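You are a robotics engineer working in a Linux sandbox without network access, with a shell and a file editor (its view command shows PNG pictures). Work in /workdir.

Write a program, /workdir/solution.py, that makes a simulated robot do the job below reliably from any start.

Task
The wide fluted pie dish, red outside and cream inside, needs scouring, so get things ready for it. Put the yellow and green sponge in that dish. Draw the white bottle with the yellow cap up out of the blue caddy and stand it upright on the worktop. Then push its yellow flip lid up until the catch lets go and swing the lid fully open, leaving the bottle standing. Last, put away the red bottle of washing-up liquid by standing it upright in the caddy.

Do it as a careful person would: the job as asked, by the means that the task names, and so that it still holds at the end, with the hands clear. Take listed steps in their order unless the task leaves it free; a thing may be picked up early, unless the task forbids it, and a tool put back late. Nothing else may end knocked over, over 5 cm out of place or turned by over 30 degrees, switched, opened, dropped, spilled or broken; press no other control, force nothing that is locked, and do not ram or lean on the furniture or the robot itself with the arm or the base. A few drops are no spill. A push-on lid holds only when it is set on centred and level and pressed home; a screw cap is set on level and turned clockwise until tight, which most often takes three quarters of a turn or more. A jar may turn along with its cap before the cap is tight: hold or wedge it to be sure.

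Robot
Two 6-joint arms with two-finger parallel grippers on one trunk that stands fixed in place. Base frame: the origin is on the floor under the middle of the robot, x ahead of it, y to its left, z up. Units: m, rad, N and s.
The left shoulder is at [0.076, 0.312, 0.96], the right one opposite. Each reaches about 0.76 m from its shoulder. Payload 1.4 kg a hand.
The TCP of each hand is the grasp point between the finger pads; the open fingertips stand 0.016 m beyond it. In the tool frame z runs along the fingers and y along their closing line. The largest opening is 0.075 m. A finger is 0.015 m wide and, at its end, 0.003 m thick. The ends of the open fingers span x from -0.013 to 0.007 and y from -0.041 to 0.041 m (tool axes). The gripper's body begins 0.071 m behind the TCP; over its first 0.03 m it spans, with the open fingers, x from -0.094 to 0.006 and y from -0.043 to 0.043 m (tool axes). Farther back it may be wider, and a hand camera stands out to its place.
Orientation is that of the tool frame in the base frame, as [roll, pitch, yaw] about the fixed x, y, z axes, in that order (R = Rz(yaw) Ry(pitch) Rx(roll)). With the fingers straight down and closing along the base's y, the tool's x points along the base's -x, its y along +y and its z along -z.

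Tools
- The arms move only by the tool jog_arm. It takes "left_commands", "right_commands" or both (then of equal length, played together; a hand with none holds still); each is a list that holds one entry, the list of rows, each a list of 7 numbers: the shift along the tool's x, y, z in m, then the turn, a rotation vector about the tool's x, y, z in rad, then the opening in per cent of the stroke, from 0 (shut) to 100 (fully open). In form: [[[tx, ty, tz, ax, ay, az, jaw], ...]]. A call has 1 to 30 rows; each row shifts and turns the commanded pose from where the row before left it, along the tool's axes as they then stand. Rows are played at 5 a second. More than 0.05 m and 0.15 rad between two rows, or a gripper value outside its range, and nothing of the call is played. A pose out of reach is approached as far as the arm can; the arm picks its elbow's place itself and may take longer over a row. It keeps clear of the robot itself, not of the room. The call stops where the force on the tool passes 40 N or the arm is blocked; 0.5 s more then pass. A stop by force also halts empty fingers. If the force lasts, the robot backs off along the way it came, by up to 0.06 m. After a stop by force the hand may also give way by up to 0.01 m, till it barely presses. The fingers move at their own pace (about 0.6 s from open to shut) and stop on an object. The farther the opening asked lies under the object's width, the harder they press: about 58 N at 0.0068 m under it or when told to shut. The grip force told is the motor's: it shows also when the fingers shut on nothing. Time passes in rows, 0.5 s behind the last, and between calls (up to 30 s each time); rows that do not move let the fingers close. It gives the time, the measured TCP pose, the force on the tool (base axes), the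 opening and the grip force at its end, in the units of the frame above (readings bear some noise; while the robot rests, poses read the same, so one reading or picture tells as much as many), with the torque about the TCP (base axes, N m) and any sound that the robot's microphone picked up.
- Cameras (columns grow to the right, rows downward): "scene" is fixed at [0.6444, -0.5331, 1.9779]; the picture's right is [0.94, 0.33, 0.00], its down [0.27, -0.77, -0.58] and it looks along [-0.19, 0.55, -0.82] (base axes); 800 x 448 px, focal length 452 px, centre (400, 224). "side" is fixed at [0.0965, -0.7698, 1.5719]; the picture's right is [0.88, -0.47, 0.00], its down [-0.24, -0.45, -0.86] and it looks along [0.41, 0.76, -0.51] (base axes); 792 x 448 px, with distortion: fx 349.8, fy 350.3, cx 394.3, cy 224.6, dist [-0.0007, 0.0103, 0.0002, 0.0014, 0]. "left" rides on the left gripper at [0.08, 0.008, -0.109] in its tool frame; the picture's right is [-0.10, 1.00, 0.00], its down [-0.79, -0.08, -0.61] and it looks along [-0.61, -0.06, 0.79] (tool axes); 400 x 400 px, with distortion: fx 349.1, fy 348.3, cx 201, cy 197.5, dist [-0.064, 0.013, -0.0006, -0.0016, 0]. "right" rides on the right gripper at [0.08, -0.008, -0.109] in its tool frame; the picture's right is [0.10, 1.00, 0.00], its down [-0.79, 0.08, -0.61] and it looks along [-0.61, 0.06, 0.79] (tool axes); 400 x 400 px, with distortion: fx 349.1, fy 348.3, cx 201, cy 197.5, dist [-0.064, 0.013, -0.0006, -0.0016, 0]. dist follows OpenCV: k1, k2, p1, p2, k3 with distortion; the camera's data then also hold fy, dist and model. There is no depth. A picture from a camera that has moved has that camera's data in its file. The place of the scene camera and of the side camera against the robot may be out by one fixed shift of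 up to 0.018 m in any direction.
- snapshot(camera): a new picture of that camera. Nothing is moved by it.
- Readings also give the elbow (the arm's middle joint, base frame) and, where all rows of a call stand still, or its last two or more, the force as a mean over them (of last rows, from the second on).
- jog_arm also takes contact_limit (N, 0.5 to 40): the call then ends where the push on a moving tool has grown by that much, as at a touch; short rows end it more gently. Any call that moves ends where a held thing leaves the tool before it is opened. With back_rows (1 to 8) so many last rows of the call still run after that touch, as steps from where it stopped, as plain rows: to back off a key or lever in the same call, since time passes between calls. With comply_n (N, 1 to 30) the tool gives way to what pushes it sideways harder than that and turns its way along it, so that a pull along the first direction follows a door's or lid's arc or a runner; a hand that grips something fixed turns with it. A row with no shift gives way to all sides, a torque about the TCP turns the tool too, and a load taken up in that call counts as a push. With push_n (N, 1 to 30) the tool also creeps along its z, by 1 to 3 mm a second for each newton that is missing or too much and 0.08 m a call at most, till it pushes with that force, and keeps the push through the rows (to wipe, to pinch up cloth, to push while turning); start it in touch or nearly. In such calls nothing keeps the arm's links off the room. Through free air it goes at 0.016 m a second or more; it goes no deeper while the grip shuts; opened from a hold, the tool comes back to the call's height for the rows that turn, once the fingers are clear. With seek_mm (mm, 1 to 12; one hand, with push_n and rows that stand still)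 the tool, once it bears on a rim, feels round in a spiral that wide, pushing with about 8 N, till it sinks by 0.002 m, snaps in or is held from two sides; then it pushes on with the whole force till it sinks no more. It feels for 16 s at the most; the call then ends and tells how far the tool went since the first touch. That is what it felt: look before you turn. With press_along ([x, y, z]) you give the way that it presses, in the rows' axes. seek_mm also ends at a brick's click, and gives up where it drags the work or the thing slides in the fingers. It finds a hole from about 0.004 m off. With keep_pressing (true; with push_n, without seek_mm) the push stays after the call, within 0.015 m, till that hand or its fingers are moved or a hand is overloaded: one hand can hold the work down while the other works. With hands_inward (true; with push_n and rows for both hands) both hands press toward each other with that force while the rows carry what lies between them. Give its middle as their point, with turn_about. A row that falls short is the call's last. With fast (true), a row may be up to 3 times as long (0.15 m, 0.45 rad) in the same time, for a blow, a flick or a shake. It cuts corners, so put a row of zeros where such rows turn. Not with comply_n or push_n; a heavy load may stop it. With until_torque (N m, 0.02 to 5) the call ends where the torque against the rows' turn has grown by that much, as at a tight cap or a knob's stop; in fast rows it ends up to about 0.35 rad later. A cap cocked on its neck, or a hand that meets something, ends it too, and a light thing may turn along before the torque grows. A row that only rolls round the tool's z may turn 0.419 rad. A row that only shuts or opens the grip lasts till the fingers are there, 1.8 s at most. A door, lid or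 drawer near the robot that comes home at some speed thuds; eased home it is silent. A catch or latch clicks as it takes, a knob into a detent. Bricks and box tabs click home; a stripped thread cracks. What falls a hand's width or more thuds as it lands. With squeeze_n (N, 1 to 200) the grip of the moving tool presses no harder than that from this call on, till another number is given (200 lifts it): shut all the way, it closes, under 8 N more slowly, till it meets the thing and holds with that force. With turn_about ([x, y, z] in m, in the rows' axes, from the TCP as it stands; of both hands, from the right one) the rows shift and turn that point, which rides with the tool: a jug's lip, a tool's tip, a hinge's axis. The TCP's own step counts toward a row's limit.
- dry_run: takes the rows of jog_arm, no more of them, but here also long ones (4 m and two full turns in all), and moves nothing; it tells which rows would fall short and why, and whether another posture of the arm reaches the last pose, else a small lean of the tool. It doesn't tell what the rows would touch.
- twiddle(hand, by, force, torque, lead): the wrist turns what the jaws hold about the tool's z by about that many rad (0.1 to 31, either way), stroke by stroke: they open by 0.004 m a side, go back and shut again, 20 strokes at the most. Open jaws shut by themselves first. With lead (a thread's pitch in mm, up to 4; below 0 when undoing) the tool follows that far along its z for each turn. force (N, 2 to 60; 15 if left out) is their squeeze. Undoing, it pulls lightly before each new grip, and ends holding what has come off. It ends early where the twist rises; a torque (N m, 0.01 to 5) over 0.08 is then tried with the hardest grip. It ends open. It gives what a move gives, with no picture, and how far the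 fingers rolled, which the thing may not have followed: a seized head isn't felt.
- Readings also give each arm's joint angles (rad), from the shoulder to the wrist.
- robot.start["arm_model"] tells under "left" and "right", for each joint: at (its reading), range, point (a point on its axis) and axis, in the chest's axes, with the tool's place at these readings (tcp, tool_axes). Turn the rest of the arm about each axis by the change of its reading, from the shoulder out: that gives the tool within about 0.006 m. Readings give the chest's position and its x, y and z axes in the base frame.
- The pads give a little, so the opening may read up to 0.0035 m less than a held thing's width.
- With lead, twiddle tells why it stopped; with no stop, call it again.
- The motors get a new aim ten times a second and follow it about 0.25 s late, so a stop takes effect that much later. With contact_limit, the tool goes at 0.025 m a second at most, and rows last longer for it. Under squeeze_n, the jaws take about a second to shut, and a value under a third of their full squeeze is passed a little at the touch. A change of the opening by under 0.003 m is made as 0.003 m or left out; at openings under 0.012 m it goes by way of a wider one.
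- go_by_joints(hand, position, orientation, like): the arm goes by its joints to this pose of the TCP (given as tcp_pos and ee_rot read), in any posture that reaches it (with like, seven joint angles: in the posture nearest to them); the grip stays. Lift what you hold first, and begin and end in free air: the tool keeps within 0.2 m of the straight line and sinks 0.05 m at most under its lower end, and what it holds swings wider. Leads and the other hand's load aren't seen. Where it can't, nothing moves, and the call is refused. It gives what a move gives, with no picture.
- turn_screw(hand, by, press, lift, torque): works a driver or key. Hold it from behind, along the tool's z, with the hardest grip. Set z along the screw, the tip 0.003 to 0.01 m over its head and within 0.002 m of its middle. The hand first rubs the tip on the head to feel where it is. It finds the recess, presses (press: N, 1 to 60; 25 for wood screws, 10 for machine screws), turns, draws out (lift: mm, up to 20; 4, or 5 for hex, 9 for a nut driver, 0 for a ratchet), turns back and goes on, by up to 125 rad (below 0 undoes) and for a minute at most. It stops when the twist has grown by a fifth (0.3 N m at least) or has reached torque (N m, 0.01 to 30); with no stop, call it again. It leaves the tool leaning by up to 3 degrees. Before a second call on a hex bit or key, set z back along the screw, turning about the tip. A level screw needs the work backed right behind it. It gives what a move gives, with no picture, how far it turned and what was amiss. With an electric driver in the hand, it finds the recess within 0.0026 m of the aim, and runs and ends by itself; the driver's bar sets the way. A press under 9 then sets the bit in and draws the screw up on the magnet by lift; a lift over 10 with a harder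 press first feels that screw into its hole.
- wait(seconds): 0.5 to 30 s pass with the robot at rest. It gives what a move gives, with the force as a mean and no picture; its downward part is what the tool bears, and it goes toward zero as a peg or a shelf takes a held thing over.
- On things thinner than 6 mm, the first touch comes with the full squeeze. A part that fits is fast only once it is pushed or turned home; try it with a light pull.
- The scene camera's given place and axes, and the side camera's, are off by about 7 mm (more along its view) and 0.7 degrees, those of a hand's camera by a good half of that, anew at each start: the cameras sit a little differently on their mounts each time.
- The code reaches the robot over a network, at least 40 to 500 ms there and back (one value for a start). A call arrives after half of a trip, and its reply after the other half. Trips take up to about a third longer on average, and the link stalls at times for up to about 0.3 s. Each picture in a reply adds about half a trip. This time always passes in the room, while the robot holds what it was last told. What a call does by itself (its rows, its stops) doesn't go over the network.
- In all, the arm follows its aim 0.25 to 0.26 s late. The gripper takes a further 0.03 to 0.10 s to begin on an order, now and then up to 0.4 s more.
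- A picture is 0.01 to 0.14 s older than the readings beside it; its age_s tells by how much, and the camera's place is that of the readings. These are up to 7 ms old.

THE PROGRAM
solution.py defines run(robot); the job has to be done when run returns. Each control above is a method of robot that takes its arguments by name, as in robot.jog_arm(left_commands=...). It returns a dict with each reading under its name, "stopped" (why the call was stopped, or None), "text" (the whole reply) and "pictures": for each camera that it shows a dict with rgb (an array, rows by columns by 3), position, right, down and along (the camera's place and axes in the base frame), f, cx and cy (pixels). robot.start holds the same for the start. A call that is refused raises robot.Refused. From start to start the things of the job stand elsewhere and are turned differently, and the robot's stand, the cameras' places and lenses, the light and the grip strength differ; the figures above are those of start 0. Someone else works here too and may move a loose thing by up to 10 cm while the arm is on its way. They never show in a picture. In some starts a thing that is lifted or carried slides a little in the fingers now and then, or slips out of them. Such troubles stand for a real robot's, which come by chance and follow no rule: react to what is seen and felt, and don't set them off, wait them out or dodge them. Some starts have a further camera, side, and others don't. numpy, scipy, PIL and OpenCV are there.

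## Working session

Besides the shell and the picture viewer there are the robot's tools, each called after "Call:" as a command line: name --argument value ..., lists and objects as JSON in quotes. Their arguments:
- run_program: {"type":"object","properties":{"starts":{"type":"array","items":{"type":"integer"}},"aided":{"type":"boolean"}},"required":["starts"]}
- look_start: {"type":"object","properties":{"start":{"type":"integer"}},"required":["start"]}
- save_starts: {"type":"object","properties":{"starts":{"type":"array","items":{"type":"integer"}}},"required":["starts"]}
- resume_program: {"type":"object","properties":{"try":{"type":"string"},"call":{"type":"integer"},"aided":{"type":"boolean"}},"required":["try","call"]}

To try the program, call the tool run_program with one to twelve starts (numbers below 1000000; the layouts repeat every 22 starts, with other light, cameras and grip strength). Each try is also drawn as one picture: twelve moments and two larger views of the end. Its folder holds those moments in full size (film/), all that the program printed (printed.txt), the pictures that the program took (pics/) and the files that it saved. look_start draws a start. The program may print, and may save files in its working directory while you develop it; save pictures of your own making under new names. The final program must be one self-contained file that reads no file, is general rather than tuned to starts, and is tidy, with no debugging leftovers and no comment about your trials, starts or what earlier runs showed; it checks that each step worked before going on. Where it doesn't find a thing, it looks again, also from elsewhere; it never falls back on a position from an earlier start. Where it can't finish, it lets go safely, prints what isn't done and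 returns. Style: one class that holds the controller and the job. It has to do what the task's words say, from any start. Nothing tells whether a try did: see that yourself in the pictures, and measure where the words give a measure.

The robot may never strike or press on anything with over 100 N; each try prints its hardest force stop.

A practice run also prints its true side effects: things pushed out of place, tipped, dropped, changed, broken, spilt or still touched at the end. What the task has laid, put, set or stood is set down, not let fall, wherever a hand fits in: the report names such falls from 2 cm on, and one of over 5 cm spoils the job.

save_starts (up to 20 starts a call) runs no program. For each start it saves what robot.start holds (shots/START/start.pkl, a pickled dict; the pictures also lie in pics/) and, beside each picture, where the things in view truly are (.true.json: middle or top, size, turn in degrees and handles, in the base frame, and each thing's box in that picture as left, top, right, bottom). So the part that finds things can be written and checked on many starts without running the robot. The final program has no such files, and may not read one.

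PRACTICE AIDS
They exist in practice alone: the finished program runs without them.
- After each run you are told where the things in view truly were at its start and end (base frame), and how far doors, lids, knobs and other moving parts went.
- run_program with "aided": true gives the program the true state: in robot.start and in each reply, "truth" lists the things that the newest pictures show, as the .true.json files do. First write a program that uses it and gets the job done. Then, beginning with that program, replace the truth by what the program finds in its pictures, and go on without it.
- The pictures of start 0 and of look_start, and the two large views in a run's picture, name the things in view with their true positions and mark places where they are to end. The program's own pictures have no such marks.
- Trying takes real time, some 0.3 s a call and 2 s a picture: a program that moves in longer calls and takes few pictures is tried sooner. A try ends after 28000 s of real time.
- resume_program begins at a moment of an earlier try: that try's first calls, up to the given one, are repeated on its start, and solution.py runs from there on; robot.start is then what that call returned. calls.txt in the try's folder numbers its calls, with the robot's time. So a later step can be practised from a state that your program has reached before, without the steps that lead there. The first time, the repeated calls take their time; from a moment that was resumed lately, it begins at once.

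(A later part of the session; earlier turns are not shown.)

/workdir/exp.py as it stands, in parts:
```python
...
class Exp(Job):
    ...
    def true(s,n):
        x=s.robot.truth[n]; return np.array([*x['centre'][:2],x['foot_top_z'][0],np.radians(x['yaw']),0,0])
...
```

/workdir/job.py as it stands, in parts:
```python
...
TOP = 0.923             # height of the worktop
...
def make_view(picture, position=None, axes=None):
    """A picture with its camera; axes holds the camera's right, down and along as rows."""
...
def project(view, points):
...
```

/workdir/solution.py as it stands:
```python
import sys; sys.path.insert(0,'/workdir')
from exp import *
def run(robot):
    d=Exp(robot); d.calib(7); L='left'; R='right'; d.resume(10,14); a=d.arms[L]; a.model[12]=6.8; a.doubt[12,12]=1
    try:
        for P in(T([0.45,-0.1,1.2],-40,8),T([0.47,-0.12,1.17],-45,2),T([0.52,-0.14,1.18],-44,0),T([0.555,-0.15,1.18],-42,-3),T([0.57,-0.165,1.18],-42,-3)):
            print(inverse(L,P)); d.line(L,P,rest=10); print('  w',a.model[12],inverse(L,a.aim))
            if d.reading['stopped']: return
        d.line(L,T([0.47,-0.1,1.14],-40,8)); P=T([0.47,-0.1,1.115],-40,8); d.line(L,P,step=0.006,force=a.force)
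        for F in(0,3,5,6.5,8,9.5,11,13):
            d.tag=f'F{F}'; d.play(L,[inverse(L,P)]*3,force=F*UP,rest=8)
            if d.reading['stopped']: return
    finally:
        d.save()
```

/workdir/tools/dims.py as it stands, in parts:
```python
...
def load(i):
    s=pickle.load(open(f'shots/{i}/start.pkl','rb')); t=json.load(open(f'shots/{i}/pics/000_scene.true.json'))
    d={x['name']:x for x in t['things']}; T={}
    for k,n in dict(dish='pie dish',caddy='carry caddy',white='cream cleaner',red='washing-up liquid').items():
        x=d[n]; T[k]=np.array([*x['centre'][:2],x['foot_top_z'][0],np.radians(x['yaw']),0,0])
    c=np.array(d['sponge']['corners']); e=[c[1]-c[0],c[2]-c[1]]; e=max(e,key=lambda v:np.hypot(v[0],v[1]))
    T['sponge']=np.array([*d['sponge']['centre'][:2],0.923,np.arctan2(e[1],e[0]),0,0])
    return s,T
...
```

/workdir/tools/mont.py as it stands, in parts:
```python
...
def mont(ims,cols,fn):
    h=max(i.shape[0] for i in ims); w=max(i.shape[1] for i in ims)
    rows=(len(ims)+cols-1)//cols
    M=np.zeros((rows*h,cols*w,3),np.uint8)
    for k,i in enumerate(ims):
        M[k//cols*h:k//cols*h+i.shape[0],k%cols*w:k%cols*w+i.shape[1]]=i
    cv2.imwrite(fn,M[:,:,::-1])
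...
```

```bash
cd /workdir && cat tools/feas.py tools/mock2.py tools/pics.py tools/mont.py; cat shots/0/pics/000_scene.true.json | head -c 5000; echo; ls shots/0 shots/0/pics
```

```text
from dims import *
rad=np.radians; rng=np.random.default_rng(0)
def blk(T,names):
    o=[FURNITURE]
    for n in names:
        st=T[n].copy()
        if n=='caddy': st[3]=np.pi/2
        o.append(blocks_of(n,st))
    return np.vstack(o)
def sc(h,P,op,B,load=None):
    q=inverse(h,P); b=arm_balls(h,q,op,load)
    return np.minimum(room(*b,B),0.15*slack(q)),b
for i in range(22):
    s,T=load(i); B=blk(T,['caddy','dish','red']); out=[]
    N=6000
    x=rng.uniform(0.41,0.62,N); y=T['caddy'][1]-rng.uniform(0.22,0.5,N); foot=np.c_[x,y,np.full(N,TOP)]
    free=room(foot[:,None]+[0,0,0.04],np.array([0.04]),B[2:])
    for holder,roll in[('left',0),('left',90),('left',-90),('right',0),('right',90),('right',-90),(None,0),(None,90)]:
        psi=rad(rng.uniform(-70,70,N)); m=np.minimum(free,0.04)
        hs=psi+rad(rng.uniform(-65,-20,N))
        m=np.minimum(m,sc('left',reaching(foot+0.203*UP,pointing(hs,rad(5)),[0,0,0]),0.075,B)[0])
        m=np.minimum(m,sc('left',reaching(foot+0.24*UP,pointing(hs,rad(5)),[0,0,0]),0.075,B)[0])
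        fl=OTHER[holder] if holder else 'left'
        hb=None
        if holder:
            hh=psi+(-1 if holder=='left' else 1)*np.pi/2; zz=rng.uniform(0.09,0.145,N)[:,None]; A=pointing(hh,rad(rng.uniform(0,25,N)))
            m=np.minimum(m,sc(holder,reaching(foot+zz*UP,A,[0,0,0.07]),0.075,B)[0])
            a,hb=sc(holder,reaching(foot+zz*UP,A,[0,0,0.005]),0.05,B); m=np.minimum(m,a)
        hf=psi+rad(rng.uniform(-20,20,N))
        for ss,h,p in[(-0.05,0.2,0),(-0.02,0.2,0),(0.045,0.222,20 if roll else 5)]:
            a,b=sc(fl,reaching(foot+h*UP+ss*level(psi),pointing(hf,rad(p),rad(roll)),[0,0,0.016]),0,B); m=np.minimum(m,a)
            if hb: m=np.minimum(m,apart(b,hb)+0.01)
        k=m.argmax(); out.append(f"{holder and holder[0]}{roll}:{m[k]*1e3:3.0f}({x[k]:.2f},{y[k]-T['caddy'][1]:.2f},{np.degrees(psi[k]):3.0f})")
    print(i,*out)
import sys,pickle,json,importlib.util; sys.path[:0]=['/workdir','/workdir/tools']
import exp; from exp import *
n=int(sys.argv[1]); st=pickle.load(open(f'shots/{n}/start.pkl','rb')); st['truth']=json.load(open(f'shots/{n}/pics/000_scene.true.json'))
class R:
    start=st; Refused=Exception
    def snapshot(s,camera): return {'pictures':st['pictures']}
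def play(s,h,goals,force=None,rest=1,**k):
    goals=np.atleast_2d(goals); a=s.arms[h]; a.goal=goals[-1]; P=forward(h,a.goal)[0]; a.aim=P
    s.reading[h+'_tcp_pos']=P[:3,3]; s.reading[h+'_ee_rot']=Rotation.from_matrix(P[:3,:3]).as_euler('xyz'); s.reading[h+'_finger_gap']=0.04; s.reading['stopped']=None
    print(s.tag,h,P[:3,3],'slack',round(slack(goals).min(),2),'!!!!' if slack(goals).min()<0.05 else '')
Exp.mock=1; Exp.play=play; Exp.see=lambda s,h,sh,g:g; Exp.tell=lambda *a,**k:0; Exp.save=lambda s:0
import solution; solution.run(R())
import sys,glob,cv2,numpy as np
sys.path.insert(0,'tools')
from mont import mont
run=sys.argv[1]; pat=sys.argv[2].split(','); cols=int(sys.argv[3]); sc=float(sys.argv[4]) if len(sys.argv)>4 else 1
lo,hi=(map(int,sys.argv[5].split('-')) if len(sys.argv)>5 else (1,9999))
fs=sorted(f for p in pat for f in glob.glob(f'runs/{run}*/pics/*_{p}.png'))
ims=[]
for f in fs:
    n=int(f.split('/')[-1].split('_')[0])
    if not lo<=n<=hi: continue
    im=cv2.resize(cv2.imread(f)[:,:,::-1],None,fx=sc,fy=sc,interpolation=cv2.INTER_CUBIC if sc>1 else cv2.INTER_AREA).copy()
    cv2.putText(im,f.split('/')[-1][:-4],(5,18),0,0.55,(255,0,255),2); ims.append(im)
mont(ims,cols,'view/p.png'); print(len(ims))
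import pickle,numpy as np,cv2,sys
def mont(ims,cols,fn):
    h=max(i.shape[0] for i in ims); w=max(i.shape[1] for i in ims)
    rows=(len(ims)+cols-1)//cols
    M=np.zeros((rows*h,cols*w,3),np.uint8)
    for k,i in enumerate(ims):
        M[k//cols*h:k//cols*h+i.shape[0],k%cols*w:k%cols*w+i.shape[1]]=i
    cv2.imwrite(fn,M[:,:,::-1])
if __name__=='__main__':
  for b in range(4):
    ims=[]
    for i in range(b*6,b*6+6):
        s=pickle.load(open(f'shots/{i}/start.pkl','rb'))
        im=s['pictures']['scene']['rgb'].copy()
        cv2.putText(im,str(i),(10,30),0,1,(255,0,0),2)
        ims.append(im)
    mont(ims,2,f'view/scene{b}.png')
{"time_s": 0.0, "things": [{"name": "sponge", "centre": [0.463, -0.034, 0.939], "corners": [[0.512, -0.056, 0.926], [0.464, 0.02, 0.926], [0.414, -0.012, 0.926], [0.462, -0.088, 0.952]], "top_z": 0.955, "box": [384, 267, 416, 309]}, {"name": "pie dish", "centre": [0.662, -0.099, 0.945], "size": [0.252, 0.254, 0.045], "yaw": -92.0, "tilt": 0, "foot_top_z": [0.923, 0.968], "box": [415, 282, 527, 387]}, {"name": "cream cleaner", "centre": [0.502, 0.15, 1.03], "size": [0.08, 0.046, 0.205], "yaw": -90.0, "tilt": 0, "foot_top_z": [0.927, 1.132], "box": [426, 193, 449, 243]}, {"name": "main worktop", "top": [0.74, -0.16, 0.923], "size": [1.64, 0.7], "yaw": -90.0}, {"name": "cream cleaner flip lid", "centre": [0.502, 0.15, 1.137], "handles": [[0.48, 0.15, 1.134]], "moves": "turns", "axis": [0.0, 1.0, 0.0], "pivot": [0.522, 0.15, 1.134], "now": -0.0, "shut_open": [0.0, 150.0], "box": [430, 182, 449, 198]}, {"name": "washing-up liquid", "centre": [0.459, -0.249, 1.035], "size": [0.078, 0.05, 0.225], "yaw": -48.0, "tilt": 0, "foot_top_z": [0.923, 1.148], "box": [350, 327, 380, 385]}, {"name": "carry caddy", "centre": [0.561, 0.24, 1.028], "size": [0.36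, 0.26, 0.21], "yaw": -90.0, "tilt": 0, "foot_top_z": [0.923, 1.133], "handles": [[0.561, 0.24, 1.121]], "box": [404, 140, 527, 276]}, {"name": "grey-blue bowl", "centre": [0.511, -0.55, 0.965], "size": [0.18, 0.175, 0.083], "yaw": -90.0, "tilt": 0, "foot_top_z": [0.923, 1.006]}, {"name": "kitchen scale tare button", "centre": [0.65, -0.595, 0.942], "handles": [[0.65, -0.595, 0.944]], "moves": "slides", "axis": [0.0, 0.0, -1.0], "now": -0.0, "shut_open": [0.0, 0.002]}]}
shots/0:
pics
start.pkl

shots/0/pics:
000_left.json
000_left.png
000_left.true.json
000_right.json
000_right.png
000_right.true.json
000_scene.json
000_scene.png
000_scene.true.json
000_side.json
000_side.png
000_side.true.json
```

View /workdir/start0/pics/000_scene.png

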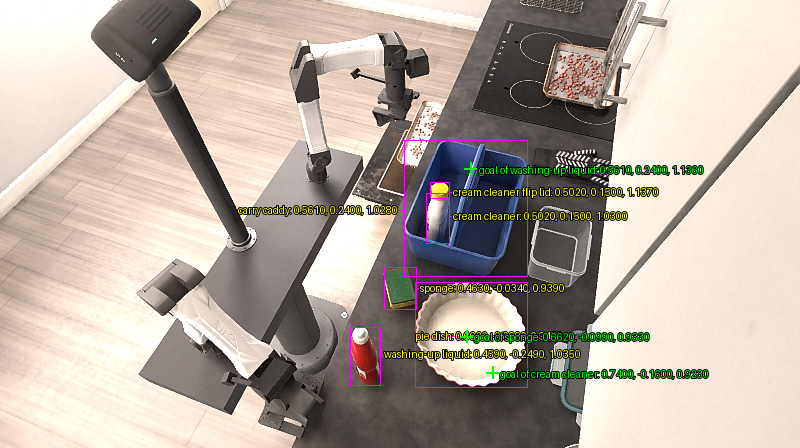

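View /workdir/start0/pics/000_side.png

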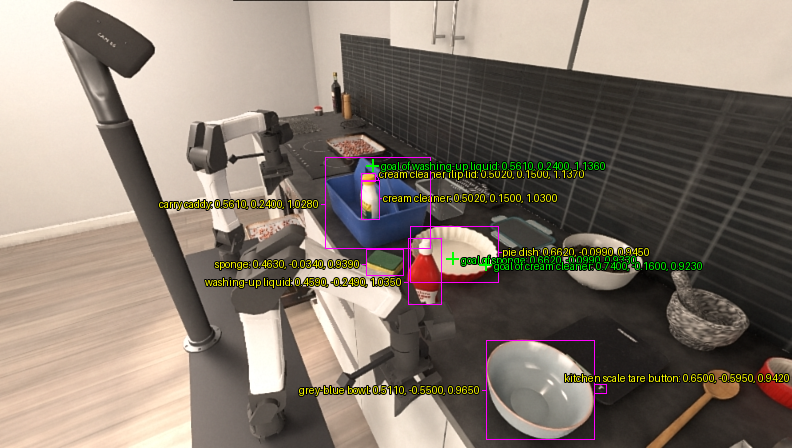

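```bash
cd /workdir && cat > tools/lay.py <<'E'
from dims import *
import glob
for i in range(22):
    s,T=load(i); o={}
    for f in glob.glob(f'shots/{i}/pics/*.true.json'):
        for x in json.load(open(f))['things']:
            if x['name'] not in('sponge','pie dish','cream cleaner','main worktop','cream cleaner flip lid','washing-up liquid','carry caddy'): o[x['name']]=(x.get('centre'),x.get('size'))
    f=lambda k:f"{k}({T[k][0]:.2f},{T[k][1]:.2f},{np.degrees(T[k][3]):.0f})"
    print(i,f('caddy'),f('sponge'),f('dish'),f('red'),list(s['pictures']),np.round(s['pictures']['scene']['position'],2),'L',s['left_tcp_pos'],'R',s['right_tcp_pos'])
    print('     ',o)
E
python3 tools/lay.py
```

```text
0 caddy(0.56,0.24,-90) sponge(0.46,-0.03,122) dish(0.66,-0.10,-92) red(0.46,-0.25,-48) ['scene', 'right', 'left', 'side'] [ 0.64 -0.53  1.98] L [0.2365, 0.4624, 1.0344] R [0.2926, -0.3781, 0.8844]
      {'grey-blue bowl': ([0.511, -0.55, 0.965], [0.18, 0.175, 0.083]), 'kitchen scale tare button': ([0.65, -0.595, 0.942], None)}
1 caddy(0.60,0.29,-90) sponge(0.41,-0.03,133) dish(0.65,-0.17,-88) red(0.42,-0.19,-99) ['scene', 'right', 'left', 'side'] [0.04 0.64 1.85] L [0.3065, 0.3021, 0.8885] R [0.307, -0.2979, 0.8877]
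      {'grey-blue bowl': ([0.55, -0.502, 0.965], [0.18, 0.175, 0.083]), 'cutlery drawer': ([0.575, 0.499, 0.718], None)}
2 caddy(0.60,0.19,-90) sponge(0.43,-0.09,-104) dish(0.67,-0.19,-123) red(0.42,-0.25,-22) ['scene', 'right', 'left', 'side'] [0.52 1.07 1.94] L [0.306, 0.3001, 0.8854] R [0.292, -0.3777, 0.8844]
      {'cutlery drawer': ([0.575, 0.399, 0.718], None), 'grey-blue bowl': ([0.55, -0.602, 0.965], [0.18, 0.175, 0.083])}
3 caddy(0.60,0.32,-90) sponge(0.44,-0.04,-177) dish(0.70,-0.15,-156) red(0.41,-0.20,142) ['scene', 'right', 'left', 'side'] [0.63 0.88 1.79] L [0.3059, 0.3003, 0.8859] R [0.3065, -0.3003, 0.8846]
      {'grey-blue bowl': ([0.55, -0.474, 0.965], [0.18, 0.175, 0.083]), 'cutlery drawer': ([0.575, 0.499, 0.718], None)}
4 caddy(0.55,0.29,-90) sponge(0.45,0.02,107) dish(0.67,-0.09,-162) red(0.42,-0.19,-167) ['scene', 'right', 'left', 'side'] [-0.01  0.65  2.25] L [0.2373, 0.4635, 1.0346] R [0.3064, -0.3001, 0.8845]
      {'grey-blue bowl': ([0.502, -0.5, 0.965], [0.18, 0.175, 0.083])}
5 caddy(0.60,0.22,-90) sponge(0.41,-0.08,163) dish(0.68,-0.30,107) red(0.43,-0.29,172) ['scene', 'right', 'left', 'side'] [0.22 0.99 2.05] L [0.3083, 0.3001, 0.8869] R [0.2933, -0.3783, 0.8844]
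      {'grey-blue bowl': ([0.55, -0.566, 0.965], [0.18, 0.175, 0.083]), 'cutlery drawer': ([0.575, 0.399, 0.718], None)}
6 caddy(0.60,0.19,-90) sponge(0.41,-0.12,-146) dish(0.74,-0.34,-94) red(0.51,-0.25,34) ['scene', 'right', 'left', 'side'] [0.41 0.65 1.92] L [0.3051, 0.3011, 0.8879] R [0.3072, -0.2976, 0.8851]
      {'cutlery drawer': ([0.575, 0.399, 0.718], None), 'grey-blue bowl': ([0.55, -0.597, 0.965], [0.18, 0.175, 0.083])}
7 caddy(0.60,0.29,-90) sponge(0.41,0.07,115) dish(0.70,-0.07,6) red(0.51,-0.25,93) ['scene', 'right', 'left', 'side'] [ 0.62 -0.73  1.67] L [0.3028, 0.3021, 0.8914] R [0.3059, -0.2976, 0.8843]
      {'grey-blue bowl': ([0.55, -0.499, 0.965], [0.18, 0.175, 0.083]), 'cutlery drawer': ([0.575, 0.499, 0.718], None)}
8 caddy(0.60,0.17,-90) sponge(0.44,-0.11,-113) dish(0.67,-0.34,-97) red(0.43,-0.23,68) ['scene', 'right', 'left', 'side'] [ 0.65 -0.64  1.98] L [0.3062, 0.2998, 0.8851] R [0.2925, -0.3777, 0.8843]
      {'cutlery drawer': ([0.575, 0.349, 0.718], None), 'grey-blue bowl': ([0.55, -0.625, 0.965], [0.18, 0.175, 0.083])}
9 caddy(0.55,0.24,-90) sponge(0.43,-0.07,-119) dish(0.67,-0.25,93) red(0.47,-0.32,81) ['scene', 'right', 'left', 'side'] [ 0.06 -0.39  1.97] L [0.2368, 0.4627, 1.0344] R [0.2992, -0.2465, 0.8843]
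      {'grey-blue bowl': ([0.498, -0.55, 0.965], [0.18, 0.175, 0.083]), 'left crockery cupboard door': ([0.409, -0.176, 0.462], None)}
10 caddy(0.60,0.22,-90) sponge(0.48,-0.11,149) dish(0.71,-0.22,17) red(0.43,-0.24,-61) ['scene', 'right', 'left', 'side'] [0.32 0.94 2.1 ] L [0.3052, 0.3001, 0.8882] R [0.2922, -0.378, 0.8844]
      {'grey-blue bowl': ([0.55, -0.573, 0.965], [0.18, 0.175, 0.083]), 'cutlery drawer': ([0.575, 0.399, 0.718], None)}
11 caddy(0.60,0.17,-90) sponge(0.49,-0.11,112) dish(0.70,-0.29,-80) red(0.51,-0.33,-106) ['scene', 'right', 'left', 'side'] [-0.07 -0.7   2.15] L [0.3024, 0.3021, 0.8906] R [0.3066, -0.298, 0.8844]
      {'cutlery drawer': ([0.575, 0.299, 0.718], None), 'grey-blue bowl': ([0.55, -0.615, 0.965], [0.18, 0.175, 0.083]), 'oven function knob': ([0.389, 0.687, 0.749], None), 'left crockery cupboard door': ([0.409, -0.276, 0.462], None)}
12 caddy(0.56,0.24,-90) sponge(0.44,-0.10,159) dish(0.65,-0.14,-174) red(0.45,-0.27,164) ['scene', 'right', 'left', 'side'] [0.45 0.8  1.81] L [0.2366, 0.4636, 1.0346] R [0.2944, -0.3785, 0.8845]
      {'grey-blue bowl': ([0.514, -0.55, 0.965], [0.18, 0.175, 0.083])}
13 caddy(0.60,0.20,-90) sponge(0.48,-0.08,-159) dish(0.70,-0.29,81) red(0.46,-0.27,-152) ['scene', 'right', 'left', 'side'] [0.28 0.69 1.8 ] L [0.3115, 0.3001, 0.888] R [0.2935, -0.3786, 0.8849]
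      {'cutlery drawer': ([0.575, 0.399, 0.718], None), 'grey-blue bowl': ([0.55, -0.593, 0.965], [0.18, 0.175, 0.083])}
14 caddy(0.60,0.18,-90) sponge(0.40,-0.04,-107) dish(0.70,-0.28,12) red(0.40,-0.29,-70) ['scene', 'right', 'left', 'side'] [0.04 0.67 2.26] L [0.3057, 0.3004, 1.033] R [0.2366, -0.4626, 1.0343]
      {'grey-blue bowl': ([0.55, -0.605, 0.965], [0.18, 0.175, 0.083]), 'cutlery drawer': ([0.575, 0.399, 0.718], None)}
15 caddy(0.55,0.04,-90) sponge(0.41,-0.26,119) dish(0.64,-0.47,-173) red(0.43,-0.47,-130) ['scene', 'right', 'left', 'side'] [0.27 0.59 1.85] L [0.3067, 0.3021, 0.8857] R [0.294, -0.3777, 0.8845]
      {'cutlery drawer': ([0.575, 0.199, 0.718], None), 'grey-blue bowl': ([0.497, -0.75, 0.965], [0.18, 0.175, 0.083]), 'left crockery cupboard door': ([0.409, -0.376, 0.462], None)}
16 caddy(0.57,0.14,-90) sponge(0.44,-0.12,-159) dish(0.67,-0.25,7) red(0.48,-0.26,-78) ['scene', 'right', 'left', 'side'] [0.44 1.03 2.  ] L [0.2926, 0.3779, 0.8847] R [0.3058, -0.2981, 0.8846]
      {'cutlery drawer': ([0.575, 0.299, 0.718], None), 'grey-blue bowl': ([0.517, -0.65, 0.965], [0.18, 0.175, 0.083]), 'left crockery cupboard door': ([0.409, -0.276, 0.462], None)}
17 caddy(0.55,0.19,-90) sponge(0.44,-0.07,-146) dish(0.67,-0.28,-82) red(0.45,-0.29,-122) ['scene', 'right', 'left', 'side'] [0.28 0.5  1.99] L [0.2931, 0.3762, 0.8841] R [0.2977, -0.2467, 0.8842]
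      {'cutlery drawer': ([0.575, 0.349, 0.718], None), 'grey-blue bowl': ([0.502, -0.6, 0.965], [0.18, 0.175, 0.083]), 'left crockery cupboard door': ([0.409, -0.226, 0.462], None)}
18 caddy(0.60,0.29,-90) sponge(0.42,-0.02,-94) dish(0.68,-0.20,90) red(0.42,-0.16,-121) ['scene', 'right', 'left', 'side'] [ 0.43 -0.57  1.93] L [0.3061, 0.3028, 0.8847] R [0.3062, -0.2979, 0.8844]
      {'grey-blue bowl': ([0.55, -0.496, 0.965], [0.18, 0.175, 0.083]), 'cutlery drawer': ([0.575, 0.499, 0.718], None)}
19 caddy(0.54,0.24,-90) sponge(0.45,-0.03,96) dish(0.64,-0.25,0) red(0.47,-0.18,-92) ['scene', 'right', 'left', 'side'] [ 0.23 -0.62  1.86] L [0.2366, 0.4634, 1.0349] R [0.3067, -0.2982, 0.8841]
      {'grey-blue bowl': ([0.487, -0.55, 0.965], [0.18, 0.175, 0.083])}
20 caddy(0.53,0.34,-90) sponge(0.43,0.02,131) dish(0.71,-0.00,84) red(0.43,-0.20,-150) ['scene', 'right', 'left', 'side'] [0.27 0.85 1.78] L [0.2358, 0.4635, 1.0345] R [0.3053, -0.2999, 0.8843]
      {'grey-blue bowl': ([0.484, -0.45, 0.965], [0.18, 0.175, 0.083]), 'kitchen scale': ([0.709, -0.44, 0.932], [0.17, 0.22, 0.018])}
21 caddy(0.60,0.18,-90) sponge(0.41,-0.06,93) dish(0.65,-0.32,85) red(0.46,-0.25,61) ['scene', 'right', 'left', 'side'] [ 0.59 -0.74  1.89] L [0.3069, 0.2981, 0.8846] R [0.2921, -0.3773, 0.8843]
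      {'cutlery drawer': ([0.575, 0.299, 0.718], None), 'grey-blue bowl': ([0.55, -0.606, 0.965], [0.18, 0.175, 0.083]), 'left crockery cupboard door': ([0.409, -0.276, 0.462], None)}
```

```bash
cd /workdir && cat > tools/top.py <<'E'
from dims import *
ims=[]
for i in range(22):
    s,T=load(i); v=make_view(s['pictures']['scene'])
    X,Y=np.meshgrid(np.arange(1.1,0.25,-0.003),np.arange(0.6,-0.85,-0.003),indexing='ij')
    u=project(v,np.stack([X,Y,np.full(X.shape,TOP)],-1)).astype(np.float32)
    im=cv2.remap(s['pictures']['scene']['rgb'],u,None,cv2.INTER_LINEAR).copy()
    cv2.putText(im,str(i),(5,25),0,0.8,(255,0,255),2); ims.append(im)
mont(ims[:12],3,'view/p.png'); mont(ims[12:],3,'view/q.png')
E
python3 tools/top.py
```

```text
(no output)
```

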